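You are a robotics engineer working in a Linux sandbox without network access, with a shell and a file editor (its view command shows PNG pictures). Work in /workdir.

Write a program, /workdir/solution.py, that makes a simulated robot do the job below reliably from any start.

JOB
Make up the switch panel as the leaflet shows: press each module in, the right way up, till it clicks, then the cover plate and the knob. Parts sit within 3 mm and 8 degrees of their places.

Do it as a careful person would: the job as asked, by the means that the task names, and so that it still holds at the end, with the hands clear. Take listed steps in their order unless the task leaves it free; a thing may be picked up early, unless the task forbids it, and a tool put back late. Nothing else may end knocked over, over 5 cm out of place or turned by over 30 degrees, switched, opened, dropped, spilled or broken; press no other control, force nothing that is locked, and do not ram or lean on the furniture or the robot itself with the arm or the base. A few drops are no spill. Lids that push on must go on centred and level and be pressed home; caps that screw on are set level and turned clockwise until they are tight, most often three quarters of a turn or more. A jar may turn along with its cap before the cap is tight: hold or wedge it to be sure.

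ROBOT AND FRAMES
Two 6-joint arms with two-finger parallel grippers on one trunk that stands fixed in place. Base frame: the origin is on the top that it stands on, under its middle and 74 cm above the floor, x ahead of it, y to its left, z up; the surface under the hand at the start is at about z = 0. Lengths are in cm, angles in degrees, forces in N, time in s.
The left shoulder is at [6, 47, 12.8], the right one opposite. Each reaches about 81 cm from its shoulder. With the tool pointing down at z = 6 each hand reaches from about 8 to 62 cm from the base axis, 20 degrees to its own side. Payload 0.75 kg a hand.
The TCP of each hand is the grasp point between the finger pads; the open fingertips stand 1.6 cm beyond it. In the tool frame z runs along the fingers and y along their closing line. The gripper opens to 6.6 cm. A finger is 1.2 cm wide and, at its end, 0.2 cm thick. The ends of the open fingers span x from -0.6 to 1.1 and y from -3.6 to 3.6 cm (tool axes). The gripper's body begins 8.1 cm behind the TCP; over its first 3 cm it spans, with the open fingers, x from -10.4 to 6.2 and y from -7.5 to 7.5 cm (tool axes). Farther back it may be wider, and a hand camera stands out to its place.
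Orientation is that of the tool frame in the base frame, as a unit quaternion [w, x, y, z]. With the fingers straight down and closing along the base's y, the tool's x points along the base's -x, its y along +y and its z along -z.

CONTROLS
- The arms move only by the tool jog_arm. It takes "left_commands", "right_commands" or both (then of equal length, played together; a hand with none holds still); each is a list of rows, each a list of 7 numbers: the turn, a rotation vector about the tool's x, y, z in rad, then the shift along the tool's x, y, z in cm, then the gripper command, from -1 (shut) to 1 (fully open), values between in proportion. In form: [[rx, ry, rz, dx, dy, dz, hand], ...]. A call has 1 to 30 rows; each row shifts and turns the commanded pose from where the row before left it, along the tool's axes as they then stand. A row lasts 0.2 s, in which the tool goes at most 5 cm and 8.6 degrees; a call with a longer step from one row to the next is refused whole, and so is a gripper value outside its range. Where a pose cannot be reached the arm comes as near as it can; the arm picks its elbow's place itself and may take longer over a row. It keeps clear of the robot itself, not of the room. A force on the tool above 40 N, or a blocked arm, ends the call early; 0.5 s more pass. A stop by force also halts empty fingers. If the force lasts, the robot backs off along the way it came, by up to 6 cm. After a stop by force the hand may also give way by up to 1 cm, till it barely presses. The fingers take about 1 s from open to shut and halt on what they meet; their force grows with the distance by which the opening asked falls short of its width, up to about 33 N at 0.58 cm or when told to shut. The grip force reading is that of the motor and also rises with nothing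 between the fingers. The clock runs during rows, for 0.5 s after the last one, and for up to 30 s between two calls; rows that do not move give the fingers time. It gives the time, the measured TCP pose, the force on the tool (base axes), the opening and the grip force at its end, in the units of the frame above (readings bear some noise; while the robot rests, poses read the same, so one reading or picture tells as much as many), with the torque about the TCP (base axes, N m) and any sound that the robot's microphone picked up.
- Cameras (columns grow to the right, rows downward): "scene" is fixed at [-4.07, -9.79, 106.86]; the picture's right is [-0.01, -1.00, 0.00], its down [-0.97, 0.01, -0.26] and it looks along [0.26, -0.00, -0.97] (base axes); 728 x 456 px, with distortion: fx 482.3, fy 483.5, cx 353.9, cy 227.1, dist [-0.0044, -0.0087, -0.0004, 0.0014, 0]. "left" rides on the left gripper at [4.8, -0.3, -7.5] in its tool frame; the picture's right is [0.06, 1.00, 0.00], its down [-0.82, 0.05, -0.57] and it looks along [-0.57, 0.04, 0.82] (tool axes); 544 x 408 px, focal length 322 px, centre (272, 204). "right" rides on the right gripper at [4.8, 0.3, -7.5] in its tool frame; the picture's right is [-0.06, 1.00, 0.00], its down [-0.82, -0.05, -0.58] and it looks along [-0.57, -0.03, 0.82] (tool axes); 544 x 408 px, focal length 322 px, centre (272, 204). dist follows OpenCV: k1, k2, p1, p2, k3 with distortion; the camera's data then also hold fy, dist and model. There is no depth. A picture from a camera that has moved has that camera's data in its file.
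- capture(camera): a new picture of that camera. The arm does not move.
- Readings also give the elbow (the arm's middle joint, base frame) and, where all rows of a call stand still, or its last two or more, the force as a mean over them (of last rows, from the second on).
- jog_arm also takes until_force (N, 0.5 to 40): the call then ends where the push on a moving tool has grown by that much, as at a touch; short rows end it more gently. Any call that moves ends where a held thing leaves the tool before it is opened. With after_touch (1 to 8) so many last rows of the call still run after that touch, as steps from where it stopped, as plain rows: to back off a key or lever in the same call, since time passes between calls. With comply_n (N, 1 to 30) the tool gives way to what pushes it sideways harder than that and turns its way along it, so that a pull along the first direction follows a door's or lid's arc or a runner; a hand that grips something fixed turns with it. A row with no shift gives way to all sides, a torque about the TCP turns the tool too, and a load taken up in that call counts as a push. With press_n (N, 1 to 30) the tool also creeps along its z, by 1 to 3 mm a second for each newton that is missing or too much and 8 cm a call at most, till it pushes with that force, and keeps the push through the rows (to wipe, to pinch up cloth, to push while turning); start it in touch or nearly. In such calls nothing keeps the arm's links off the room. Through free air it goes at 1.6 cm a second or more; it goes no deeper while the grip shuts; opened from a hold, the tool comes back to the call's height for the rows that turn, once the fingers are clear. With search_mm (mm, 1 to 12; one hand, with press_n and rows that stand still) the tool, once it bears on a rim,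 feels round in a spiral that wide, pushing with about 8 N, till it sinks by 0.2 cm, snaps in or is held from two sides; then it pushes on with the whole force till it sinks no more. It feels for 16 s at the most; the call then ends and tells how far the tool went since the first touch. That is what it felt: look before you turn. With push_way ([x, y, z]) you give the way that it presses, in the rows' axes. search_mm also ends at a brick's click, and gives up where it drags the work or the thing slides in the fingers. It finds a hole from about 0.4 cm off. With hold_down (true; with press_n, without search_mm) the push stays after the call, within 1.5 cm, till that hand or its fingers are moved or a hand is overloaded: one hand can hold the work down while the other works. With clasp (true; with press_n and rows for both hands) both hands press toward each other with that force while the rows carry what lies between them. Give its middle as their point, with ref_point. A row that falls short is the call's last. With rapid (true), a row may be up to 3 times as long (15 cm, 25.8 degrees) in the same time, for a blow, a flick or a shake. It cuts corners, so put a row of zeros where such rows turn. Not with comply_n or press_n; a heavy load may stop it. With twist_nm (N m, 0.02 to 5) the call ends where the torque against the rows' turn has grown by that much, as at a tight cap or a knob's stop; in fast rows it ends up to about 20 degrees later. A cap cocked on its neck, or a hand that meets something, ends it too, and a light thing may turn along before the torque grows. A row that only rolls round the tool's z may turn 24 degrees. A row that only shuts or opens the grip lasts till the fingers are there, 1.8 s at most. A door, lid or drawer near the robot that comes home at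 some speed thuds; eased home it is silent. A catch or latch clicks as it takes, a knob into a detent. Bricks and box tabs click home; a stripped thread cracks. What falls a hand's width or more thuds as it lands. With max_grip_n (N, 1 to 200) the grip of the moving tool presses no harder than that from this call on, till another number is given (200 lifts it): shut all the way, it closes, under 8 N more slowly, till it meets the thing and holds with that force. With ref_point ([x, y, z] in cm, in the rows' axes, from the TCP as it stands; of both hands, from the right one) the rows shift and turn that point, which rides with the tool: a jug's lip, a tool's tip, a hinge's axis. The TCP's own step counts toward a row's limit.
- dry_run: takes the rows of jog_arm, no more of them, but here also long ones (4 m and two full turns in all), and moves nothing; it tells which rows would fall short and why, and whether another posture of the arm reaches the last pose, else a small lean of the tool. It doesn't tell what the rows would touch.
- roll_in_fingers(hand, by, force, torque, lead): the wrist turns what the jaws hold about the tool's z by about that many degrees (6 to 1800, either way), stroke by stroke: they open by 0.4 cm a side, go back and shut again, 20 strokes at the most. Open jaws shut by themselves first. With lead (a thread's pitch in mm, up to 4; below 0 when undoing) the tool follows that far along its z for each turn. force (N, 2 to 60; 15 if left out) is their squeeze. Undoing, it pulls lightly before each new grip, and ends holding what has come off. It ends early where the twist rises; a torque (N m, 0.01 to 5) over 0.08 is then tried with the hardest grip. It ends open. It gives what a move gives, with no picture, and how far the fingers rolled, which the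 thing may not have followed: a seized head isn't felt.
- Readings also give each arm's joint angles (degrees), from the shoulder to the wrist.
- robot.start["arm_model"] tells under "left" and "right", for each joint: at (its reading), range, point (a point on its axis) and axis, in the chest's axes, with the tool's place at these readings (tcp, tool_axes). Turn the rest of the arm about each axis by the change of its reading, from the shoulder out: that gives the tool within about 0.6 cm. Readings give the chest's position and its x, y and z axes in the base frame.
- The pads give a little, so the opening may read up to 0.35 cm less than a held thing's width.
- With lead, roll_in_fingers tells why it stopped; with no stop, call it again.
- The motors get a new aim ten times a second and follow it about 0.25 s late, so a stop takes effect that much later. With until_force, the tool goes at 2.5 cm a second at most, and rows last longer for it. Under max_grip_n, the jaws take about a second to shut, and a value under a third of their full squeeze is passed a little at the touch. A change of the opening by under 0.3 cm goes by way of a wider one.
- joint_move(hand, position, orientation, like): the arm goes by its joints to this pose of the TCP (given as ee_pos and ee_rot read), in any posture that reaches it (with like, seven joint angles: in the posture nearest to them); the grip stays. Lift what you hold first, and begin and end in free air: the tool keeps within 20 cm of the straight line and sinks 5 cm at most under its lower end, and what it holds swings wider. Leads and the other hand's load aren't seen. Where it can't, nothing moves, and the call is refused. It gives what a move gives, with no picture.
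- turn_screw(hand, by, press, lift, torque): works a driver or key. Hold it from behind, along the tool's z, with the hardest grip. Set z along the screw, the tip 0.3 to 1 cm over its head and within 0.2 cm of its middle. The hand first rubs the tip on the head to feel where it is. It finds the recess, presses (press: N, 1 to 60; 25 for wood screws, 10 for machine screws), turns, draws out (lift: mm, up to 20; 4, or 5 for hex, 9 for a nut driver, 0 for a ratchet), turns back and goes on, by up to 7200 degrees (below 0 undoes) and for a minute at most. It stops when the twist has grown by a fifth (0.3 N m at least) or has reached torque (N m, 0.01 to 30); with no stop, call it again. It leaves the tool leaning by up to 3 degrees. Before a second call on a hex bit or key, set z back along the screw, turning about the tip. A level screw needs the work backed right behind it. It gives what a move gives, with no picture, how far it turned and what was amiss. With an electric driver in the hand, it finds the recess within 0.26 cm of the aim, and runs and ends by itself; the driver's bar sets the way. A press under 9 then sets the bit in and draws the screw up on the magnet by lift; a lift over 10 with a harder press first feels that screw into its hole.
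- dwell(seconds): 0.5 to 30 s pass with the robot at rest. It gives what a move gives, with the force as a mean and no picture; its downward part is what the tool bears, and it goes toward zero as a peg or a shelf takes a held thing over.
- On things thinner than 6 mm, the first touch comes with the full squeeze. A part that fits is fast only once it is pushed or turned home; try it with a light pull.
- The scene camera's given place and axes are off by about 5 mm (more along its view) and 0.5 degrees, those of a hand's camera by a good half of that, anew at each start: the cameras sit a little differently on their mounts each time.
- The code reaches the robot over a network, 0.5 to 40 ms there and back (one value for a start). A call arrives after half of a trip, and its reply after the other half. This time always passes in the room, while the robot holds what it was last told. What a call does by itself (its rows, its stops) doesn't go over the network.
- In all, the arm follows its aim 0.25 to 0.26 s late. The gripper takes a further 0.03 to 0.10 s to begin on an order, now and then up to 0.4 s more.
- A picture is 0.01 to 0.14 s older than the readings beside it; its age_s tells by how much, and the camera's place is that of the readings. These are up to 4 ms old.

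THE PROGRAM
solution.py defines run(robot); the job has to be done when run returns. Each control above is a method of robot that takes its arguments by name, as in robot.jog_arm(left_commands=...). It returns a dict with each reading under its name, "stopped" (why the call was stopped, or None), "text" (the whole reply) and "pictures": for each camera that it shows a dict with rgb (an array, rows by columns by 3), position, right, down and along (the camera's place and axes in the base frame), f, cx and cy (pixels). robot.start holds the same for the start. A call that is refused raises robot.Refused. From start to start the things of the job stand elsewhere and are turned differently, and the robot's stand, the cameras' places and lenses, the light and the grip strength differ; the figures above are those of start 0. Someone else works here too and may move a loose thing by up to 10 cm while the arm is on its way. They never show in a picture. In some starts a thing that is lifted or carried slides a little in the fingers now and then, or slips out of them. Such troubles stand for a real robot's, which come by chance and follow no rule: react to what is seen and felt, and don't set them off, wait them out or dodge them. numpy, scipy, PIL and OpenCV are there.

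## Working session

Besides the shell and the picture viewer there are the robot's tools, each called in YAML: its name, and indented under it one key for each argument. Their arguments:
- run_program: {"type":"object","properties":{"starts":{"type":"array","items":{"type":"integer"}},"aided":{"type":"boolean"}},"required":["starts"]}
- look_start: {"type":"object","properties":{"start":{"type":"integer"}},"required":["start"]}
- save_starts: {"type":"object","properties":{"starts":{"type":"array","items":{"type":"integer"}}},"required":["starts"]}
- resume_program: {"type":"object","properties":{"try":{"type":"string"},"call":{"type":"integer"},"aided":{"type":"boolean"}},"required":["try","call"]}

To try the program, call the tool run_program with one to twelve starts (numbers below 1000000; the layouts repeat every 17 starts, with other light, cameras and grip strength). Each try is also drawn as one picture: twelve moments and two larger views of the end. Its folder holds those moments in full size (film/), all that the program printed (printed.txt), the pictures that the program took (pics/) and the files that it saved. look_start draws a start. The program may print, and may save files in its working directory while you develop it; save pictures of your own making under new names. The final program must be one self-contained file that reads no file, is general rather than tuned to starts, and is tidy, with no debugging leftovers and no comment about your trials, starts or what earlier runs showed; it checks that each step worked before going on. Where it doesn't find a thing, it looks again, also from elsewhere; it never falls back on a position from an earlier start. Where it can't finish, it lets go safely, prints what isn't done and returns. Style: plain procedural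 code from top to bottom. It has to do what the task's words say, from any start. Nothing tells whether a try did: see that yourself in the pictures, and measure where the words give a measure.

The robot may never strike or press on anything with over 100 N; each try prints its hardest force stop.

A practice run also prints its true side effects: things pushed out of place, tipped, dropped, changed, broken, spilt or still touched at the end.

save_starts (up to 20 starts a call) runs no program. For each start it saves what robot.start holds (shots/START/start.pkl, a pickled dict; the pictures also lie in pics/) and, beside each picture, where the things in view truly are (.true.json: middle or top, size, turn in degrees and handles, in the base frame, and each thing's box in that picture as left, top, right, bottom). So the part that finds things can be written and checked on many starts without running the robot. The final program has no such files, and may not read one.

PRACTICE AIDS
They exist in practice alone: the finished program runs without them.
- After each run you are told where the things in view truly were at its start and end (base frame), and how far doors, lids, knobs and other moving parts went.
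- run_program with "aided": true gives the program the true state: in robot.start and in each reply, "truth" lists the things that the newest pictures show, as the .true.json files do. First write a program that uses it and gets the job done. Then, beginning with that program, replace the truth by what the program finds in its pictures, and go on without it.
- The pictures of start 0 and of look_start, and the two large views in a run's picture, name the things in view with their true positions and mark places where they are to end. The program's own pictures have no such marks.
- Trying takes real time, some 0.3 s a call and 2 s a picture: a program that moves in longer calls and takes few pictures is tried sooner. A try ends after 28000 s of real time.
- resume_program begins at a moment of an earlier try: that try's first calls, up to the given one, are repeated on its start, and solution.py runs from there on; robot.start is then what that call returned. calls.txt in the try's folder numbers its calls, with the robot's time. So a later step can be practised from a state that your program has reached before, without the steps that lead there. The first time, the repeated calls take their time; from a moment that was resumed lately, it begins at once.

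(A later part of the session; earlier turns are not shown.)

```bash
cd /workdir && cat src/e_room.py src/f_look.py
```

```text
# ---------------------------------------------------------------- keeping clear of things

CARRY_HEIGHT = 13.5
RISE = 3.5


def block(x, y, z):
    return np.array(list(itertools.product(x, y, z)), float)


def column(radius, low, high, x=0.0, y=0.0):
    return np.vstack([disc(radius, low, x, y, 12), disc(radius, high, x, y, 12)])


def fingers(width):
    """Both fingers as convex bodies in the tool's frame, as far back as the hand's camera sees them."""
    one = np.vstack([block((-0.2, 0.75), (0, 0.2), (1.6,)), block((-2.15, 2.7), (0.25, 2), (-5,)),
                     block((-2.15, 2.7), (0.25, 8), (-5.5,))]) + (0, width / 2, 0)
    return [one, one * (1, -1, 1)]


GRIPPER = [block((-4, 4), (-7.5, 7.5), (-14, -8.1)), block((-10.4, -4), (-4, 4), (-14, -8.1)),
           block((4, 6.8), (-2.6, 2.6), (-12, -6.6)), column(4.5, -24, -14)]
GRIPPER_SKIN = np.vstack([block(np.linspace(low[0], high[0], 4), np.linspace(low[1], high[1], 5), (low[2], high[2]))
                          for low, high in ((body.min(0), body.max(0)) for body in GRIPPER[:3])] + GRIPPER[3:])


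def part_hull(kind, place):
    return carry(place, np.vstack(BODIES[kind]))


def arm_hulls(arm):
    upper, fore, tool = links(arm, arm["q"] + arm["errors"][:6])
    hulls = [carry(upper, np.vstack([column(5, -5, 5), column(5.8, 23, 35, x=5)])), carry(fore, column(4.5, -4, 34))]
    return hulls + [carry(tool, body) for body in GRIPPER + fingers(arm["width"])]


def fixture_hulls(job):
    """The camera mast, the feet of the arms, the leaflet, the cover plate's rest, and the panel on its board."""
    hulls = [np.vstack([disc(2.5, 7), disc(2.5, 58, -17)]), block((-14, -9), (-5.8, 5.8), (55, 61)), column(5.2, 0, 5),
             column(3.4, 0, 11)]
    for y in (-47, 47):
        hulls += [column(10.2, 0, 1.6, 6, y), column(6.5, 0, 9, 6, y), column(4.5, 0, 17, 6, y),
                  block((-14.5, 6), (y - 5.5, y + 5.5), (0, 7))]
    hulls.append(carry(job["leaflet"], np.vstack([block((-21.5, 21.5), (-0.5, 19.8), (0,)),
                                                  block((-21.5, 21.5), (9, 10.3), (27,))])))
    hulls += [carry(rest, block((-8.5, 8.5), (-8, 8), (0, 0.9))) for rest in job["rests"]]
    hulls.append(carry(job["frame"], block((-12.5, 12.5), (-9.9, 9.9), (-FRAME_TOP, 1.5 - FRAME_TOP))))
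    hulls.append(carry(job["frame"], block((-10.4, 10.4), (-7.8, 7.8), (-FRAME_TOP, 0.8 * job["cover_home"]))))
    return hulls + [part_hull(slot["kind"], job["frame"] @ seat(slot)) for slot in job["slots"] if slot["home"]]


def faces_of(hulls):
    """Faces of the convex bodies round these sets of points, and where each body's faces begin."""
    faces = [np.unique(ConvexHull(hull).equations.round(4), axis=0) for hull in hulls]
    return np.vstack(faces), np.cumsum([0] + [len(f) for f in faces[:-1]])


def obstacles(job, arm=None, but=None):
    """The bodies on the table; with an arm, the other arm too."""
    hulls = fixture_hulls(job)
    hulls += [carry(part["place"], body) for part in without(job["parts"], but) for body in BODIES[part["kind"]]]
    return faces_of(hulls + [hull for other in job["arms"] if arm and other is not arm for hull in arm_hulls(other)])


def distances(bodies, points):
    faces, firsts = bodies
    return np.maximum.reduceat(points @ faces[:, :3].T + faces[:, 3], firsts, axis=1).min(1)


def finger_skin(width):
    back = np.array([0, 0.8, 1.6, 2.6, 4, 6, 8])
    return np.array([(TIP[0] + x * (0.5 + 0.29 * b), side * (width / 2 + y * (0.2 + 0.27 * b)), TIP[2] - b)
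                     for b in back for x in (-1, 1) for y in (0, 1) for side in (-1, 1)])


def room_for(arm, bodies, tool, extra):
    """Least distance from any obstacle of the gripper, the forearm and some more points of the tool's frame."""
    fore = links(arm, angles(arm, tool))[1]
    return min(distances(bodies, carry(tool, GRIPPER_SKIN)).min() - 0.7, distances(bodies, carry(tool, extra)).min(),
               distances(bodies, carry(fore, block((0,), (0,), range(0, 31, 5)))).min() - 5)


def raised(tool, height):
    return moved(z=max(0.0, height - tool[2, 3])) @ tool


def over(tool, height=RISE):
    """Where a low pose (or each of many) is come at from: straight above it, but from farther out near an arm's foot."""
    x, y, closing = tool[..., 0, 3] - 6, tool[..., 1, 3] - 47 * np.sign(tool[..., 1, 3]), tool[..., :3, 1]
    way = np.stack([x, y, 0 * x], -1) * (np.clip((18 - np.hypot(x, y)) / 6, 0, 0.7) / np.hypot(x, y))[..., None]
    result = tool.copy()
    result[..., :3, 3] += height * (way - closing * (way * closing).sum(-1, keepdims=True) + (0, 0, 1))
    return result


def hover(tool):
    """The pose at carrying height that leads to a low pose (or each of many): first over it, then back along the fingers."""
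    result = over(tool)
    back = np.maximum(0, CARRY_HEIGHT - result[..., 2:3, 3]) / np.maximum(-result[..., 2:3, 2], 0.3)
    result[..., :3, 3] -= back * result[..., :3, 2]
    return result


def rise(arm):
    """Take the tool up to carrying height. False if the robot stopped on the way."""
    tool = true_tool(arm)
    if tool[2, 3] > CARRY_HEIGHT - 1.5:
        return True
    path = straight(tool, over(tool), 1.5) + straight(over(tool), hover(tool), 2.5)
    if not can_follow(arm, angles(arm, np.array(path)), 1):
        path = [swung(arm, tool, (CARRY_HEIGHT - tool[2, 3]) * share) for share in eased(8)]
    return follow(arm, path)


def sweep(arm, start, goal):
    """Poses along a move of the joints in step, kept from sinking on the way."""
    q0, q1 = angles(arm, start), angles(arm, goal)
    probes = [links(arm, q)[2] for q in np.linspace(q0, q1, 7)]
    steps = np.array([gap(b, a) for a, b in zip(probes, probes[1:])])
    rows = 6 * max(np.linalg.norm(steps[:, 3:], axis=1).max() / 4.3, np.linalg.norm(steps[:, :3], axis=1).max() / 7.8)
    return [raised(links(arm, q0 + s * (q1 - q0))[2], start[2, 3] + s * (goal[2, 3] - start[2, 3]))
            for s in eased(int(1.36 * rows) + 2)]


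def drawn_in(arm, tool, radius, height):
    """The tool at the same swing and roll of the arm, but upright and at another distance and height."""
    q = angles(arm, tool)
    swing = pose((0, 0, arm["side"] * q[0]), shoulder(arm) * (1, 1, 0))
    return swing @ pose((0, 180, 0), (radius, 0, height)) @ turned(z=arm["side"] * q[5])


def travel(job, arm, goal, opening=None):
    """Bring the tool to a pose at carrying height or above, round whatever is in the way. False if it isn't there."""
    if not rise(arm):
        return False
    if opening is not None:
        arm["opening"] = min(opening, FULL_OPENING)
    if not arm["aim_known"]:
        reset_aim(arm)
    start, bodies = true_tool(arm), obstacles(job, arm)
    extra = finger_skin(arm["width"])
    if arm["held"]:
        extra = np.vstack([extra, part_hull(arm["held"]["kind"], arm["held"]["in_hand"])])
    wanted = min(2.5, room_for(arm, bodies, start, extra), room_for(arm, bodies, goal, extra)) - 0.5
    best = (-np.inf, None)
    detours = [[drawn_in(arm, end, radius, height) for end in (start, goal)]
               for radius, height in ((36, 17), (30, 20), (24, 26))]
    for stops in [[]] + [detour[k] for detour in detours for k in (np.s_[:1], np.s_[1:], np.s_[:])]:
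        legs = [sweep(arm, a, b) for a, b in zip([start] + stops, stops + [goal])]
        path = np.array([tool for leg in legs for tool in leg])
        if not can_follow(arm, angles(arm, path), 2):
            continue
        room = min(room_for(arm, bodies, tool, extra) for tool in path)
        best = max(best, (room, legs), key=lambda option: option[0])
        if room > wanted:
            break
    return best[0] > min(wanted, 0.5) and all(follow(arm, leg) for leg in best[1])


def park(job, arm, swing=0):
    """Draw the hand back to its own side. False if it isn't there."""
    goal = pose((0, 0, arm["side"] * swing), shoulder(arm) * (1, 1, 0)) @ pose((0, 180, 0), (25, 0, 27))
    goal = goal @ turned(z=arm["side"] * np.clip(arm["q"][5], -60, 60))
    return any(norm((goal - true_tool(arm))[:3, 3]) < 4 or travel(job, arm, goal) for _ in range(3))


def go_to(job, arm, goal, opening=None):
    """Travel to a pose once the other arm is out of the way."""
    return all(park(job, other) for other in job["arms"] if other is not arm) and travel(job, arm, goal, opening)

# ---------------------------------------------------------------- looking


def look(arm):
    """A new picture from the hand's camera, with the fingers blanked out."""
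    picture = listen(arm["sounds"], arm["robot"].capture(camera=arm["hand"]))["pictures"][arm["hand"]]
    view = make_view(picture, true_camera(arm, arm["q"], arm["errors"]))
    margin = 4 if len(arm["sightings"]) > 3 else 14
    return masked(view, [carry(true_tool(arm), finger) for finger in fingers(arm["width"])], margin)


def panel_solids(job):
    """The frame with what is in it so far."""
    faces = [(carry(seat(slot), points), paint) for slot in job["slots"] if slot["home"]
             for points, paint in FACES[slot["kind"]]]
    if job["cover_home"]:
        return SOLIDS["cover"] + [(points, paint) for points, paint in faces if SHADE[paint] < 1]
    holes = [hole for hole, slot in zip(SOLIDS["frame"][1:], job["slots"]) if not slot["home"]]
    return SOLIDS["frame"][:1] + holes + faces


def viewpoints(job, arm, count):
    """Tool poses that look at the frame and together tell most about the errors of the arm."""
    bodies, centre, options = obstacles(job), job["frame"][:3, 3], []
    x, y, _ = centre - shoulder(arm)
    for distance, roll, (tilt, bearing) in itertools.product(
            (19, 27), range(-150, 151, 50), [(0, 0), (20, 0), (35, 0), (45, 0), (22, 90), (22, -90), (15, 180), (35, 45), (35, -45)]):
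        tool = turned(z=np.degrees(np.arctan2(y, x)) + bearing) @ turned(y=180 - tilt) @ turned(z=bearing + roll)
        ray = carry(tool, (-0.42, 0, 0.91))
        tool[:3, 3] = centre - distance * ray - carry(tool, arm["mount"][:3, 3])
        q = angles(arm, tool)
        if ray[2] < -0.55 and tool[2, 3] > CARRY_HEIGHT and in_range(q, 5) and room_for(arm, bodies, tool, finger_skin(6.6)) > 4:
            seen = inverse(true_camera(arm, q, np.zeros(12))) @ job["frame"]
            slopes = [gap(true_camera(arm, q, step) @ seen, job["frame"]) * 100 for step in np.eye(12) * 0.01]
            slopes = np.vstack([slopes, np.eye(6)[2:]]).T / SIGHTING_NOISE[:, None]
            options.append((tool, slopes.T @ slopes, q[5]))
    known, chosen = np.diag(np.r_[ERROR_SIZES, FRAME_DOUBT] ** -2.0), []
    while options and len(chosen) < count:
        chosen.append(options.pop(int(np.argmax([np.linalg.slogdet(known + told)[1] for _, told, _ in options]))))
        known = known + chosen[-1][1]
    return [tool for tool, _, _ in sorted(chosen, key=lambda option: option[2])]


ERROR_SIZES = np.array([0.7, 0.7, 0.7, 2, 2, 2, 0.3, 0.3, 0.3, 0.3, 0.3, 0.3])
FRAME_DOUBT = np.array([1.5, 1.5, 1.5, 0.05])
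SIGHTING_NOISE = np.array([0.12, 0.12, 0.1, 0.04, 0.04, 0.04])


def solve_errors(job):
    """Errors of both arms, and the frame's pose, that agree best with all sightings of the frame."""
    def frame(values):
        return moved(*values[25:]) @ job["frame_in_scene"] @ turned(z=values[24])

    def misses(values):
        result = [values / np.r_[ERROR_SIZES, ERROR_SIZES, FRAME_DOUBT]]
        for arm, errors in zip(job["arms"], (values[:12], values[12:24])):
            result += [gap(true_camera(arm, q, errors) @ seen, frame(values)) / SIGHTING_NOISE for q, seen in arm["sightings"]]
        return np.concatenate(result)

    found = least_squares(misses, np.r_[job["arms"][0]["errors"], job["arms"][1]["errors"], six(
        inverse(job["frame_in_scene"]) @ job["frame"])[2], gap(job["frame"], job["frame_in_scene"])[3:]],
        loss="soft_l1", f_scale=2, max_nfev=12).x
    job["arms"][0]["errors"], job["arms"][1]["errors"], job["frame"] = found[:12], found[12:24], frame(found)


def sight_frame(job, arm, view, q):
    """Add the frame's pose in a picture, taken at the joint readings q, to the arm's sightings. False if it doesn't show.

    The slots look alike, so the fit is also tried a slot or two to either side.
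    """
    frame, solids = job["frame"], panel_solids(job)
    view["place"] = true_camera(arm, q, arm["errors"])
    starts = [frame @ pose((0, 0, yaw), (0, 0, z)) for yaw in range(-9, 10, 3) for z in (-1.5, 0, 1.5)]
    start = best_shift(view, solids, starts, 100 if len(arm["sightings"]) < 3 else 24)
    fit = best_of([fit_edges(view, solids, frame, frame, (9, 9, 9, 5, 5, 5), start @ moved(x=slots * PITCH),
                             (10, 8, 6, 4, 3, 2, 2)) for slots in range(-2, 3)], "share")
    trace("sighting", arm["hand"], fit["share"], gap(fit["place"], frame))
    if fit["share"] > 0.83:
        arm["sightings"].append((q, inverse(view["place"]) @ fit["place"]))
        solve_errors(job)
    return fit["share"] > 0.83


def calibrate(job, arm):
    """Learn how far the joint readings and the camera's mount are off, by looking at the frame from several sides."""
    missed = []
    for tool in viewpoints(job, arm, 7):
        if go_to(job, arm, tool):
            view = look(arm)
            if not sight_frame(job, arm, view, arm["q"]):
                missed.append((view, arm["q"]))
    for view, q in missed:
        sight_frame(job, arm, view, q)


TABLE_SPOTS = block(range(-5, 59, 3), range(-60, 61, 3), (1.5,))


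def plain_to_see(table, spots, radius):
    """For each spot, whether a picture shows all round it, and from near enough."""
    around = carry(inverse(table["place"]), spots[:, None] + disc(radius, 0))
    near = np.linalg.norm(around.mean(1), axis=1) / table["f"] < (0.4 if "dist" in table else 0.09)
    return near & np.all((around[..., 2] > 3) & (sample(table["free"], pixels(table, around)) > 0.99), axis=1)


def notice_parts(job, view, arm=None):
    """Bring the list of loose parts up to date with a picture, and mark the spots of the table that it shows."""
    hulls = fixture_hulls(job) + [hull for other in job["arms"] if arm and other is not arm for hull in arm_hulls(other)]
    kept = [part for part in job["parts"] if part["kind"] == "cover" or "searched" in part]
    hulls += [part_hull(part["kind"], part["place"]) for part in kept]
    if arm and arm["held"]:
        hulls.append(part_hull(arm["held"]["kind"], true_tool(arm) @ arm["held"]["in_hand"]))
    table = masked(view, hulls, 2)
    found = find_parts(view, table, job["upset"])
    for old in [part for part in job["parts"] if part["kind"] != "cover" and "searched" not in part]:
        new = min(found, key=lambda part: norm(place_of(part) - place_of(old)), default=None)
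        apart = norm(place_of(new) - place_of(old)) if new else np.inf
        if apart < 2.5:
            mistaken = arm and old["blur"] > 0.1 and new["merit"] > 1.5 * old.get("merit", np.inf)
            if old["blur"] < 0.7 * new["blur"] and (apart < 1.2 or new["shown"] < 0.97) and not mistaken:
                found = without(found, new)
                kept.append(old)
        elif not plain_to_see(table, place_of(old)[None], 2.5)[0]:
            kept.append(old)
    job["parts"] = kept + found
    job["seen"] = np.maximum(job["seen"], plain_to_see(table, TABLE_SPOTS, 1.2) * (2 if arm else 1))


def scene_error(job):
    """The shift from where the scene camera shows things to where the hands find them."""
    return moved(*gap(job["frame"], job["frame_in_scene"])[3:])


def look_from_above(job):
    """A new picture from the scene camera, with the arms blanked out."""
    picture = listen(job["sounds"], job["robot"].capture(camera="scene"))["pictures"]["scene"]
    view = make_view(picture, scene_error(job) @ given_place(picture))
    return masked(view, [hull for arm in job["arms"] for hull in arm_hulls(arm)], 2)


def cover_missing(job):
    return not job["cover_home"] and not any(part["kind"] == "cover" for part in job["parts"])


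def find_cover(job, view):
    """Bring the place of the loose cover plate up to date with a picture. At first it lies on a rest.

    Its bars may have been taken for other parts before; these are struck off.
    """
    panel = carry(job["frame"], block((-10.4, 10.4), (-7.8, 7.8), (-FRAME_TOP, 1.3)))
    score, place = match_plate(masked(view, [panel], 1), 2.4, cover_weights, range(-180, 0, 3))
    place = place @ moved(z=-0.8)
    fit = fit_edges(view, SOLIDS["cover"], place, place, (0.1, 0.1, 3, 1, 1, 0.05), reaches=(4, 3, 2))
    place, share = fit["place"], fit["share"]
    trace("cover", score, share, six(place))
    if score > 0.3 and share > 0.6:
        job["rests"] = job["rests"] or [moved(z=-place[2, 3]) @ place]
        if norm((place - job["rests"][0])[:2, 3]) > 9:
            place[2, 3] = 0
        cover = {"kind": "cover", "place": place, "blur": 0.25}
        job["parts"] = [part for part in job["parts"] if part["kind"] != "cover" and ("searched" in part or not covers(cover, part))]
        job["parts"].append(cover)


def survey(job, swing=0):
    """Draw both arms aside and note all loose parts that show from above."""
    for arm in job["arms"]:
        park(job, arm, swing)
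    view = look_from_above(job)
    if not job["cover_home"] and not any(part["kind"] == "cover" and "searched" in part for part in job["parts"]):
        find_cover(job, view)
    notice_parts(job, view)
    trace("parts", [(part["kind"], *part["place"][:2, 3].round().tolist()) for part in job["parts"]])


def see_panel(job, view, target, kind, places):
    """Where a target on the frame shows in a picture, past a part at any of these places; None if it doesn't."""
    view = masked(view, [np.vstack([carry(place, body) for place in places]) for body in BODIES[kind]], 4)
    solids, near = panel_solids(job), job["frame"] @ moved(*target[:2, 3])
    fit = fit_edges(view, solids, job["frame"], near, (0.3, 0.3, 0.5, 0.3, 0.3, 0.2),
                    best_shift(view, solids, [job["frame"]], 12), (6, 4, 3, 2, 2))
    trace("panel", fit["share"], gap(fit["place"] @ inverse(job["frame"]) @ near, near))
    return fit["place"] @ target if fit["share"] > 0.4 else None


def see_held(arm, view, sunk=False):
    """Bring the pose of the held part in the fingers up to date. False if it doesn't show there.

    It is taken to be where it was first seen, unless it fits clearly better as it may have slid or turned since;
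    the farther the turn, the better it has to fit.
    The two edges of the cover plate's end bar look alike, so that fit is also tried a bar's width to either side.
    """
    held, tool = arm["held"], true_tool(arm)
    solids, pivot = (FACES if sunk else SOLIDS)[held["kind"]], tool @ moved(TIP[0], 0, 0.8)
    if held["kind"] != "cover":
        view, solids = unmasked(view), creased(solids)
    first = "first_seen" not in held
    expected, loose = tool @ held["in_hand" if first else "first_seen"], (1, 3, 1, 0.4, 0.15, 0.4)
    if first:
        kept = fit_edges(view, solids, expected, pivot, (0.5, 0.3, 0.5, 0.15, 0.15, 0.1), reaches=(7, 5, 3, 2, 2))
    else:
        kept = fit_edges(view, solids, expected, pivot, (0.3, 0.3, 0.3, 0.03, 0.03, 0.03), reaches=(3, 2, 2))
    slid = best_of([fit_edges(view, solids, expected, pivot, loose, expected @ moved(x=x))
                    for x in ((0, -1.3, 1.3) if held["kind"] == "cover" else (0,))])
    share = max(kept["share"], slid["share"])
    if share < 0.75:
        far = slid
        for pitch in range(-70, 71, 10):
            starts = [pivot @ pose((0, pitch, 0), (0, 0, z)) @ inverse(pivot) @ expected for z in (-0.8, -0.4, 0, 0.4, 0.9)]
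            far = best_of([far, fit_edges(view, solids, best_shift(view, solids, starts, 28), pivot, loose)])
        far = best_of([far, fit_edges(view, solids, far["place"], pivot, loose, reaches=(4, 3, 2))])
        trace("far", slid["share"], far["share"], norm(gap(far["place"], slid["place"])[:3]))
        if far["share"] >= share + (norm(gap(far["place"], slid["place"])[:3]) / 100) ** 2:
            slid = far
    fit = slid if slid["share"] > 0.6 and slid["support"] > 1.15 * kept["support"] + 2 else kept
    trace("held" if fit is kept else "SLID", kept["share"], slid["share"], six(inverse(pivot) @ fit["place"] @ inverse(expected) @ pivot))
    held["in_hand"] = inverse(tool) @ fit["place"]
    if first or fit is slid:
        held["first_seen"] = held["in_hand"]
    return fit["share"] > 0.4


def look_at(job, spot, count=1, distance=24):
    """Note the loose parts round a spot with the hands' cameras, from so many sides. Gives the pictures."""
    bodies, options, views = obstacles(job), [], []
    for arm, tilt, roll in itertools.product(job["arms"], (0, 20, 40), range(-135, 136, 45)):
        x, y, _ = spot - shoulder(arm)
        tool = turned(z=np.degrees(np.arctan2(y, x))) @ turned(y=180 - tilt) @ turned(z=roll)
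        ray = carry(tool, (-0.35, 0, 0.94))
        tool[:3, 3] = spot - distance * ray - carry(tool, arm["mount"][:3, 3])
        if tool[2, 3] > CARRY_HEIGHT and in_range(angles(arm, tool), 5) and room_for(arm, bodies, tool, finger_skin(FULL_OPENING)) > 2:
            options.append((ray[2] + np.hypot(x, y) / 100 + abs(roll) / 2000, arm, tool, spot - distance * ray))
    for _ in range(count + 2):
        options.sort(key=lambda option: option[0] + sum(max(0, 0.6 - norm(option[3] - view["place"][:3, 3]) / distance)
                                                        for view in views))
        if options and len(views) < count:
            _, arm, tool, _ = options.pop(0)
            if go_to(job, arm, tool, FULL_OPENING):
                views.append(look(arm))
                if cover_missing(job):
                    find_cover(job, views[-1])
                notice_parts(job, views[-1], arm)
    return views
```

```bash
cd /workdir && cat src/f_search.py src/g_plan.py
```

```text
# ---------------------------------------------------------------- searching for a part that has fallen and may lie anyhow

SEARCH_REACH = 9.0


def upward_ways(count):
    """So many directions, spread evenly over the upper half of a sphere."""
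    z, around = (np.arange(count) + 0.5) / count, np.arange(count) * 2.39996
    return np.stack([np.sqrt(1 - z * z) * np.cos(around), np.sqrt(1 - z * z) * np.sin(around), z], 1)


def wire(shape, spacing):
    """Points along a shape's edges, from its middle, and the way that the edge runs at each."""
    half, uprights = half_width(shape), []
    if shape == "cover":
        rings = [slab(10.37, 7.77, 0.8), slab(9.08, 2.33, 0.8, y=ROW_Y), slab(9.08, 2.33, 0.8, y=-ROW_Y)]
    elif shape == "knob":
        rings = [disc(1.165, z, count=12) for z in (0, 1.55)]
    else:
        rings = [slab(half - 0.15, 1.78, 0.1)] + [slab(half - 0.04, 2.23, z) for z in (BODY_HEIGHT, FACE_HEIGHT)]
        uprights = [*zip(rings[0], rings[0] + (0, 0, BODY_HEIGHT - 0.1)), *zip(*rings[1:])]
    points, ways = [], []
    for start, end in [edge for ring in rings for edge in zip(ring, np.roll(ring, 1, 0))] + uprights:
        count = max(1, round(norm(end - start) / spacing))
        points += [start + (end - start) * (index + 0.5) / count for index in range(count)]
        ways += count * [(end - start) / norm(end - start)]
    return np.array(points) - middle(shape), np.array(ways)


def edge_planes(view, points, blur):
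    """For points of the world: how clear an edge shows there, and the normal of the plane through it and the camera."""
    grey = cv2.GaussianBlur(np.log(view["smooth"][..., :2].mean(2) + 20), (0, 0), 0.7)
    slope = (cv2.Sobel(grey, cv2.CV_32F, 1, 0) + 1j * cv2.Sobel(grey, cv2.CV_32F, 0, 1)) / 8
    doubled = slope ** 2 / (abs(slope) ** 2 + 0.012 ** 2) * view["strange"]
    doubled = cv2.GaussianBlur(np.dstack([doubled.real, doubled.imag]).astype(np.float32), (0, 0), blur)
    local = carry(inverse(view["place"]), points)
    real, imaginary = np.moveaxis(sample(doubled, pixels(view, local)), -1, 0)
    angle = np.arctan2(imaginary, real) / 2
    normals = np.cross(local, np.stack([-np.sin(angle), np.cos(angle), 0 * angle], -1)) @ view["place"][:3, :3].T
    normals /= np.linalg.norm(normals, axis=-1, keepdims=True)
    return np.minimum(np.hypot(real, imaginary) * max(2, blur), 1), normals.astype(np.float32)


def likely_places(views, bodies, shape, spot, count):
    """Poses round a spot in which the shape's edges run through free space where two or more pictures show edges."""
    step, turn_step = (0.6, 5) if shape == "cover" else (0.3, 12)
    points, runs = wire(shape, 3 * step)
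    margin, ways = int(np.linalg.norm(points, axis=1).max() / step) + 1, upward_ways(64).astype(np.float32)
    side = np.arange(-SEARCH_REACH - margin * step, SEARCH_REACH + margin * step, step)
    grid = np.stack(np.meshgrid(np.arange(0, 12.6, step), side + spot[1], side + spot[0], indexing="ij")[::-1], -1)
    room = np.array([distances(bodies, level.reshape(-1, 3)) for level in grid]).reshape(grid.shape[:3])
    seen = [edge_planes(view, grid.reshape(-1, len(side), 3), 0.5 * step * view["f"] / norm(view["place"][:3, 3] - spot))
            for view in views]
    votes = []
    for way in ways:
        each = np.array([clear * np.maximum(0, 1 - (normals @ way / 0.3) ** 2) for clear, normals in seen])
        pairs = np.maximum(0, each.sum(0) ** 2 - (each ** 2).sum(0)).reshape(room.shape) * (room > 0.25)
        votes.append(np.pad((70 * np.sqrt(pairs)).astype(np.uint16), ((margin, margin), (0, 0), (0, 0))))
    ups = upward_ways(20000 // turn_step ** 2)
    turns = [turned(z=np.degrees(np.arctan2(y, x))) @ turned(y=np.degrees(np.arccos(z))) @ turned(z=roll)
             for x, y, z in (ups[ups[:, 2] > 0.7] if shape == "cover" else np.vstack([ups, -ups]))
             for roll in range(0, 1 if shape == "knob" else 180, turn_step)]
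    inner = np.s_[:int(9 / step), margin:-margin, margin:-margin]
    best, which = np.zeros(room[inner].shape, np.uint16), np.zeros(room[inner].shape, int)
    for index, turn in enumerate(turns):
        total = np.zeros_like(best)
        for (x, y, z), way in zip(np.round(carry(turn, points) / step).astype(int) + margin, abs(carry(turn, runs) @ ways.T).argmax(1)):
            total += votes[way][z:z + len(best), y:y + best.shape[1], x:x + best.shape[2]]
        which[total > best] = index
        np.maximum(best, total, out=best)
    order = np.argsort(best * (room[inner] > 0.1), axis=None)[:-20000:-1]
    chosen = []
    for centre, index in zip(grid[inner].reshape(-1, 3)[order], which.ravel()[order]):
        place = moved(*centre) @ turns[index]
        near = [other for other in chosen if norm(other[:3, 3] - centre) < 7 * step]
        if len(near) < 4 and all(norm(other[:3, 3] - centre) > 3 * step or other[:3, 2] @ place[:3, 2] < 0.8 for other in near):
            chosen.append(place)
        if len(chosen) == count:
            break
    return [place @ moved(*-middle(shape)) for place in chosen]


def fit_views(views, kind, place):
    """A part near this pose that lays its outlines on the edges of several pictures at once."""
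    for reaches in ((7, 5), (4, 3), (3, 2), (2, 2)):
        centre, slack = moved(*carry(place, middle(kind))), np.array([1, 1, 1, 0.04, 0.04, 0.04]) * reaches[0]
        fits = [fit_edges(view, faceted(kind), place, centre, slack, reaches=reaches) for view in views]
        supports = [max(fit["support"], 0) + 0.01 for fit in fits]
        step = np.average([six(inverse(centre) @ fit["place"] @ inverse(place) @ centre) for fit in fits], 0, supports)
        place = centre @ pose(step[:3], step[3:]) @ inverse(centre) @ place
    shares = [fit["share"] for fit in fits if fit["share"]]
    return {"kind": kind, "place": place, "support": sum(supports), "share": np.mean(shares) if len(shares) > 2 else 0.0}


def aligned(job, view):
    """The view with its camera's place corrected by the panel, and a map of the pixels that are off the panel's own edges."""
    fit = fit_edges(view, panel_solids(job), job["frame"], job["frame"], (0.3, 0.3, 0.5, 0.3, 0.3, 0.2), reaches=(6, 4, 3, 2))
    view = dict(view, place=job["frame"] @ inverse(fit["place"]) @ view["place"]) if fit["share"] > 0.5 else view
    strange = view["free"].copy()
    for points, _ in panel_solids(job):
        at = np.clip(world_pixels(view, carry(job["frame"], points)), -4000, 4000)
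        cv2.polylines(strange, [cv2.convexHull(np.round(at).astype(np.int32))], True, 0, 5)
    return dict(view, strange=strange)


def covers(one, other):
    """Whether the other part's middle lies in or at the one; a cover plate stands for itself only."""
    if other["kind"] == "cover":
        return one["kind"] == "cover"
    return distances(faces_of([part_hull(one["kind"], one["place"])]), place_of(other)[None])[0] < 1


def sift(job, views, shape, spot):
    """The parts that several pictures show near a spot: any of this shape, and those that are noted there but in doubt."""
    sure = [part for part in job["parts"] if part["kind"] == "cover" != shape or upright(part["place"]) and part["blur"] < 0.12]
    bodies, centre = obstacles(dict(job, parts=sure)), moved(*middle(shape))
    fits = [fit_views(views, shape, place) for place in likely_places(views, bodies, shape, spot, 200)]
    fits += [fit_views(views, shape, fit["place"] @ centre @ pose(turn) @ inverse(centre))
             for fit in sorted(fits, key=lambda fit: -fit["support"])[:5]
             for turn in Rotation.create_group("O").as_rotvec(degrees=True)]
    fits += [fit_views(views, part["kind"], part["place"]) for part in job["parts"]
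             if part["kind"] != "cover" and norm(place_of(part) - spot) < 15]
    found = []
    for fit in sorted(fits, key=lambda fit: -fit["support"]):
        points = carry(fit["place"], wire(fit["kind"], 0.9)[0] + middle(fit["kind"]))
        borne = -1.6 < min(distances(bodies, points).min(), points[:, 2].min()) < 1.2
        if fit["share"] > (0.77 if fit["kind"] == "knob" else 0.7) and borne and not any(covers(other, fit) for other in found):
            found.append(fit)
    return [fit for fit in found if fit["kind"] == "cover" or not any(covers(fit, part) for part in sure)]


def search(job, spot, kind):
    """Look from four sides for a part of this kind near a spot. What shows there takes the place of what was in doubt."""
    views = [aligned(job, view) for view in look_at(job, spot, 4, 30 if kind == "cover" else 24)]
    if len(views) < 3:
        return
    found = sift(job, views, shape_of(kind), spot)
    job["parts"] = [part for part in job["parts"] if part["blur"] < 0.3 or norm(place_of(part) - spot) > 15]
    for part in found:
        if part["kind"] not in ("cover", "knob") and upright(part["place"]):
            part["kind"], part["place"], _ = max((read_face(view, shape_of(part["kind"]), part["place"]) for view in views),
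                                                 key=lambda reading: reading[2])
        trace("FOUND", part["kind"], part["support"], part["share"], place_of(part), six(part["place"])[:3])
        job["parts"] = [other for other in job["parts"] if not covers(part, other)] + [dict(part, blur=0.05, searched=True)]


def panel_spots(job):
    return list(carry(job["frame"], block((-5, 5), (-4, 4), (0,))))


def is_new(looks, how, where):
    """Whether a look isn't on a list of those taken; it is then put on it."""
    new = not any(how == earlier and norm(where - there) < 3 for earlier, there in looks)
    looks += new * [(how, where)]
    return new


def look_further(job, kind):
    """Take the next look for a part of this kind. False once all have been taken.

    The first is from above; then come near looks at the parts that may have been mistaken, looks from above with the
    arms elsewhere, near looks all over the table, first where nothing was seen from above, and at last searches.
    """
    if job["looked"]:
        job["upset"] = True
    else:
        job["seen"] = np.where(distances(faces_of(fixture_hulls(job)), TABLE_SPOTS) > 1, 0, 2)
    alike = [part for part in job["parts"] if shape_of(part["kind"]) == shape_of(kind) and part["blur"] > 0.04]
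    doubtful = sorted(alike, key=lambda part: -part["blur"]) + [part for part in job["parts"] if part["blur"] > 0.1]
    looks = [(survey, 0)] + [(look_at, place_of(part)) for part in doubtful if "cover" not in (kind, part["kind"])]
    for how, where in looks + [(survey, 45), (survey, -45)]:
        if is_new(job["looked"], how, where):
            trace("LOOK FURTHER", kind, how.__name__, where)
            how(job, where)
            return True
    origin = job["frame"][:3, 3] if job["fell"] is None else job["fell"]
    unseen = [(norm(spot - origin) + 30 * seen, spot) for spot, seen in zip(TABLE_SPOTS, job["seen"]) if seen < 2]
    if unseen:
        spot = min(unseen, key=lambda option: option[0])[1]
        trace("LOOK FURTHER", kind, "unseen", spot, len(unseen))
        job["seen"][np.linalg.norm(TABLE_SPOTS - spot, axis=1) < 3.5] = 2
        look_at(job, spot)
        return True
    grid = sorted(block(range(-6, 51, 14), range(-56, 57, 14), (1.5,)), key=lambda spot: norm(spot - origin))
    for spot in panel_spots(job) + [spot for spot in grid if norm(spot - origin) < 42]:
        if is_new(job["searched"], shape_of(kind), spot):
            trace("LOOK FURTHER", kind, "search", spot)
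            search(job, spot, kind)
            return True
    return False


def still_loose(job, kind):
    """How many parts of this kind's shape are not yet in their places."""
    kinds = [slot["kind"] for slot in job["slots"] if not slot["home"]] + ["knob"] + ["cover"] * (not job["cover_home"])
    return sum(shape_of(other) == shape_of(kind) for other in kinds)


def find_lost(job):
    """Look for a part that has left the fingers or isn't where it was let go, and make sure that it isn't on the panel."""
    kind, spot = job["lost"]["kind"], place_of(job["lost"]) * (1, 1, 0) + (0, 0, 3.5)
    job.update(lost=None, upset=True, fell=spot, looked=[], searched=[])
    survey(job)
    search(job, spot, kind)
    for spot in panel_spots(job):
        noted = sum(shape_of(part["kind"]) == shape_of(kind) and part["blur"] < 0.4 for part in job["parts"])
        if noted < still_loose(job, kind) and is_new(job["searched"], shape_of(kind), spot):
            search(job, spot, kind)

# ---------------------------------------------------------------- choosing a hand, a grip and a way

MOVE_COST = 5.0
NEAR_FOOT = 21.0
PLAY = 1.1


def make_grip(level, yaw, lean, depth, width, cost=0.0, aside=0.0):
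    """A way to hold a part. The fingers close along its y, turned by yaw, and reach by depth past a level of it."""
    tool = turned(z=yaw) @ moved(aside, 0, level) @ turned(y=180 + lean) @ moved(*-TIP + (0, 0, depth))
    return {"tool": tool, "width": width, "cost": cost + abs(aside)}


def grips(part):
    """All ways to hold a part. A module that is turned to face the camera hides its body, which costs a little."""
    kind = part["kind"]
    if kind == "cover":
        return [make_grip(0.4, yaw, lean, depth, 2.7, risk, aside) for yaw in (0, 180) for lean in range(-32, 33, 8)
                for depth, risk in ((0.65, 0), (0.1, 4)) for aside in (0, -1.5, 1.5, -3, 3)]
    near_foot = np.hypot(part["place"][0, 3] - 6, abs(part["place"][1, 3]) - 47) < 16
    if kind == "knob":
        leans = range(-48, 49, 8) if upright(part["place"]) else range(-180, 180, 15)
        return [make_grip(0.8, yaw, lean, depth, 2.36, risk) for yaw in range(0, 360, 10 if near_foot else 30) for lean in leans
                for depth, risk in ((0.5, 0), (0.2, 2))]
    found, across = [], 2 * half_width(kind) - 0.05
    for yaw in (0, 180, 90, 270):
        plate, body, length, cost = (across, across - 0.2, 4.5, 2.5) if yaw % 180 else (4.5, 3.6, across, 0.0)
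        for lean in range(-56, 57, 8):
            hiding = 0.04 * max(0, lean)
            found += [make_grip(2.62, yaw, lean, depth, plate, cost + hiding + risk) for depth, risk in ((1.4, 0), (0.8, 1), (0.4, 4))]
            found += [make_grip(2.62, yaw, lean, 0.6, plate, cost + hiding + 2, share * length)
                      for share in (-0.3, -0.15, 0.15, 0.3) if near_foot or "searched" in part]
        if not upright(part["place"]):
            found += [make_grip(2.62, yaw, side * lean, 0.6, plate, cost + 1) for lean in range(64, 105, 8) for side in (-1, 1)]
            found += [make_grip(0.9, yaw, lean, 0.8, body, cost) for lean in range(124, 237, 8)]
    return found


def strain(arm, tools):
    """How awkward each pose is for the arm, with the way down to it; infinite where it can't be taken."""
    low, high = angles(arm, tools), angles(arm, hover(tools))
    tilt = np.degrees(np.arccos(np.clip(-tools[..., 2, 2], -1, 1)))
    corners = np.array([(-10.4, 0, -8.1, 1), (6.8, 0, -6.6, 1), (-0.2, 0, 1.6, 1), (0.75, 0, 1.6, 1)])
    over_table = np.all(tools[..., 2, :] @ corners.T > (0.8, 0.8, -0.05, -0.05), axis=-1)
    from_foot = np.linalg.norm((tools[..., :3, 3] - 5 * tools[..., :3, 2] - shoulder(arm))[..., :2], axis=-1)
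    from_foot -= 4 * abs(np.sin(np.radians(low[..., 5])))
    cost = ((tilt / 17) ** 2 + np.maximum(0, 55 - np.minimum(low, high)[..., 2]) / 10 + 6 * abs(tools[..., 2, 1])
            + np.maximum(0, abs(low[..., 5]) - 120) / 40 + np.maximum(0, 35 - low[..., 4]) / 10
            + 2.5 * np.maximum(0, 14.5 - from_foot))
    errors = arm["errors"][:6]
    usable = in_range(low - errors, 2) & in_range(high - errors, 2) & over_table & (tilt < 58) & (abs(tools[..., 2, 1]) < 0.5)
    return np.where(usable, cost, np.inf)


def allowed(arm, tool, opening):
    """Whether the robot, which keeps well clear of its own foot, would take the hand to this pose with a little to spare."""
    outward = (tool[:3, 3] - shoulder(arm)) * (1, 1, 0)
    if norm(outward) > NEAR_FOOT:
        return True
    path = sweep(arm, true_tool(arm), hover(tool))[::-4][::-1]
    path += [moved(*outward * -0.5 / norm(outward)) @ low for low in (over(tool), tool)]
    aims = [q + lead(arm, q, np.zeros(6)) for q in angles(arm, np.array(path)) - arm["errors"][:6]]
    tools = [links(arm, aim)[2] for aim in [arm["aim"]] + aims]
    rows = [row(start, end, min(opening, FULL_OPENING)) for start, end in zip(tools, tools[1:])]
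    try:
        text = arm["robot"].dry_run(**{arm["hand"] + "_commands": rows})["text"]
    except arm["robot"].Refused:
        return True
    return all(int(number) < len(rows) - 1 for number in re.findall(r"\d+", text.split("(")[0]))


def crowding(job, arm, bodies, tool, opening):
    """How near to other things the hand comes there and on the way down; infinite if it touches.

    Poses like those that have failed before cost more.
    """
    skin = finger_skin(opening)
    tips = min(distances(bodies, carry(at, skin)).min() for at in (tool, over(tool, RISE / 2)))
    room = min(room_for(arm, bodies, at, skin[skin[:, 2] < -3]) for at in (tool, over(tool), hover(tool)))
    if min(tips, room) < 0.05 or not allowed(arm, tool, opening):
        return np.inf
    failures = sum(norm(gap(tool, other)[3:]) < 2.5 and norm(gap(tool, other)[:3]) < 20 for other in job["failed"])
    return 8 * max(0, 0.4 - tips) + 2 * max(0, 1.5 - room) + 3 * failures


def free_places(bodies, kind, turns):
    """Poses on clear spots of the table, as near to both arms as may be."""
    spots = block(np.arange(4, 50, 2), np.arange(-36, 37, 2), (0,))
    room = distances(bodies, spots + (0, 0, 1))
    far = np.hypot(spots[:, 0] - 6, abs(spots[:, 1]) + 47) - 1.5 * np.minimum(room, 10)
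    chosen = []
    for spot in spots[np.argsort(far)][room[np.argsort(far)] > 4.6]:
        if len(chosen) < 10 and all(norm(spot - other) > 6 for other in chosen):
            chosen.append(spot)
    rests = [resting(kind, turned(z=yaw) @ turn, 0, 0) for yaw in range(0, 360, 30) for turn in turns]
    return [moved(*spot) @ rest for spot in chosen for rest in rests]


def plan(job, part, goals, holder, by_stages, limit):
    """The first move in the cheapest chain that brings a part to one of the goals; None if all cost over a limit.

    Without goals it is to stand anywhere on the table, upright or so that it rights itself. By stages, it may be put down
    on the way, to be taken by the other hand or in another grip. Room for the hand is checked only for chains that look best.
    A narrow module that is held by its long sides turns in the fingers easily, so it is rather not set in like that.
    """
    kind, bodies = part["kind"], obstacles(job, but=part)
    tips = [turned(x=23), turned(x=-23)] + [turned(y=23), turned(y=-23)] * (kind in WIDE + ("knob",))
    ends = goals or free_places(bodies, kind, [np.eye(4)] + tips)
    turns = [np.eye(4)] if goals else SIDES.get(shape_of(kind), [])
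    places = np.array(ends + (free_places(bodies, kind, turns) if by_stages else []) + [part["place"]])
    options = grips(part)
    tools = places @ np.array([option["tool"] for option in options])[:, None]
    hands = [(arm, option) for arm in job["arms"] for option in options]
    costs = np.vstack([strain(arm, tools) for arm in job["arms"]]) + [[option["cost"] / 2] for _, option in hands]
    checked = set()
    if holder:
        hands.append((holder, {"tool": inverse(part["in_hand"]), "width": part["width"]}))
        costs[:, -1] = np.inf
        costs = np.vstack([costs, np.r_[strain(holder, places[:-1] @ hands[-1][1]["tool"]), 0]])
        checked.add((len(hands) - 1, len(places) - 1))
    leans = np.array([option["tool"][2, 2] for _, option in hands])
    costs[leans > -np.cos(np.radians(36)), :len(goals)] = np.inf
    costs[[option["width"] < 2.3 for _, option in hands], :len(goals)] += 10
    while ends:
        left = np.where(np.arange(len(places)) < len(ends), 50 * (1 - places[:, 2, 2]), np.inf)
        for _ in range(4 if by_stages else 1):
            onward = costs[:, :-1] + left[:-1]
            totals = costs + onward.min(1)[:, None] + MOVE_COST
            left[len(ends):] = totals.min(0)[len(ends):]
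        if left[-1] >= limit:
            break
        chain, at = [], len(places) - 1
        while at >= len(ends):
            hand = int(totals[:, at].argmin())
            chain += [(hand, at), (hand, int(onward[hand].argmin()))]
            at = chain[-1][1]
        if checked.issuperset(chain):
            hand, end = chain[1]
            return {"cost": left[-1], "part": part, "arm": hands[hand][0], "grip": hands[hand][1], "end": places[end],
                    "goal": end if end < len(goals) else None}
        for hand, at in set(chain) - checked:
            arm, option = hands[hand]
            play = 0.6 if at < len(goals) or kind == "cover" else PLAY
            costs[hand, at] += crowding(job, arm, bodies, places[at] @ option["tool"], option["width"] + play)
        checked.update(chain)
    return None


def best_plan(job, parts, goals, holder=None):
    """The cheapest plan for any of these parts, or None."""
    best = None
    for by_stages, part in itertools.product((False, True), parts):
        limit = best["cost"] if best else 80
        if not by_stages or limit > 2 * MOVE_COST + 1 and part["kind"] != "cover":
            best = plan(job, part, goals, holder, by_stages, limit) or best
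    return best


def way_down(job, arm):
    """A move that puts the held part on the table; at worst just as it hangs in the fingers. None if there is no room."""
    held, bodies = arm["held"], obstacles(job)
    move = best_plan(job, [held], [], arm)
    if move:
        return move
    grip = {"tool": inverse(held["in_hand"]), "width": held["width"]}
    hanging = [pose(six(turned(y=180 + lean) @ held["in_hand"])[:3]) for lean in (-24, 0, 24)]
    tools = [raised(place @ grip["tool"], TIP[2] + 0.2) for place in free_places(bodies, held["kind"], hanging)]
    for tool in sorted(tools, key=lambda tool: strain(arm, tool)):
        if strain(arm, tool) < np.inf and crowding(job, arm, bodies, tool, held["width"] + PLAY) < 3:
            return {"cost": np.inf, "part": held, "arm": arm, "grip": grip, "end": tool @ held["in_hand"], "goal": None}
    return None


def press_pose(job, spot, opening):
    """The arm, and the pose of its tool, that can best press on a spot with the fingertips; None and None if none can."""
    bodies, options = obstacles(job), []
    for arm in job["arms"]:
        now, (x, y, _) = true_tool(arm), spot - shoulder(arm)
        tools = np.array([now] + [turned(z=np.degrees(np.arctan2(y, x))) @ turned(y=180 - tilt) @ turned(z=roll)
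                                  for tilt in range(0, 41, 8) for roll in range(-150, 151, 15)])
        tools[:, :3, 3] = spot + (0, 0, 1) - tools[:, :3, :3] @ TIP
        options += [(cost + norm(gap(tool, now)[:3]) / 50 + norm(gap(tool, now)[3:]) / 15, arm, tool)
                    for cost, tool in zip(strain(arm, tools), tools) if cost < np.inf]
    options.sort(key=lambda option: option[0])
    return next(((arm, tool) for _, arm, tool in options if crowding(job, arm, bodies, tool, opening) < 4), (None, None))
```

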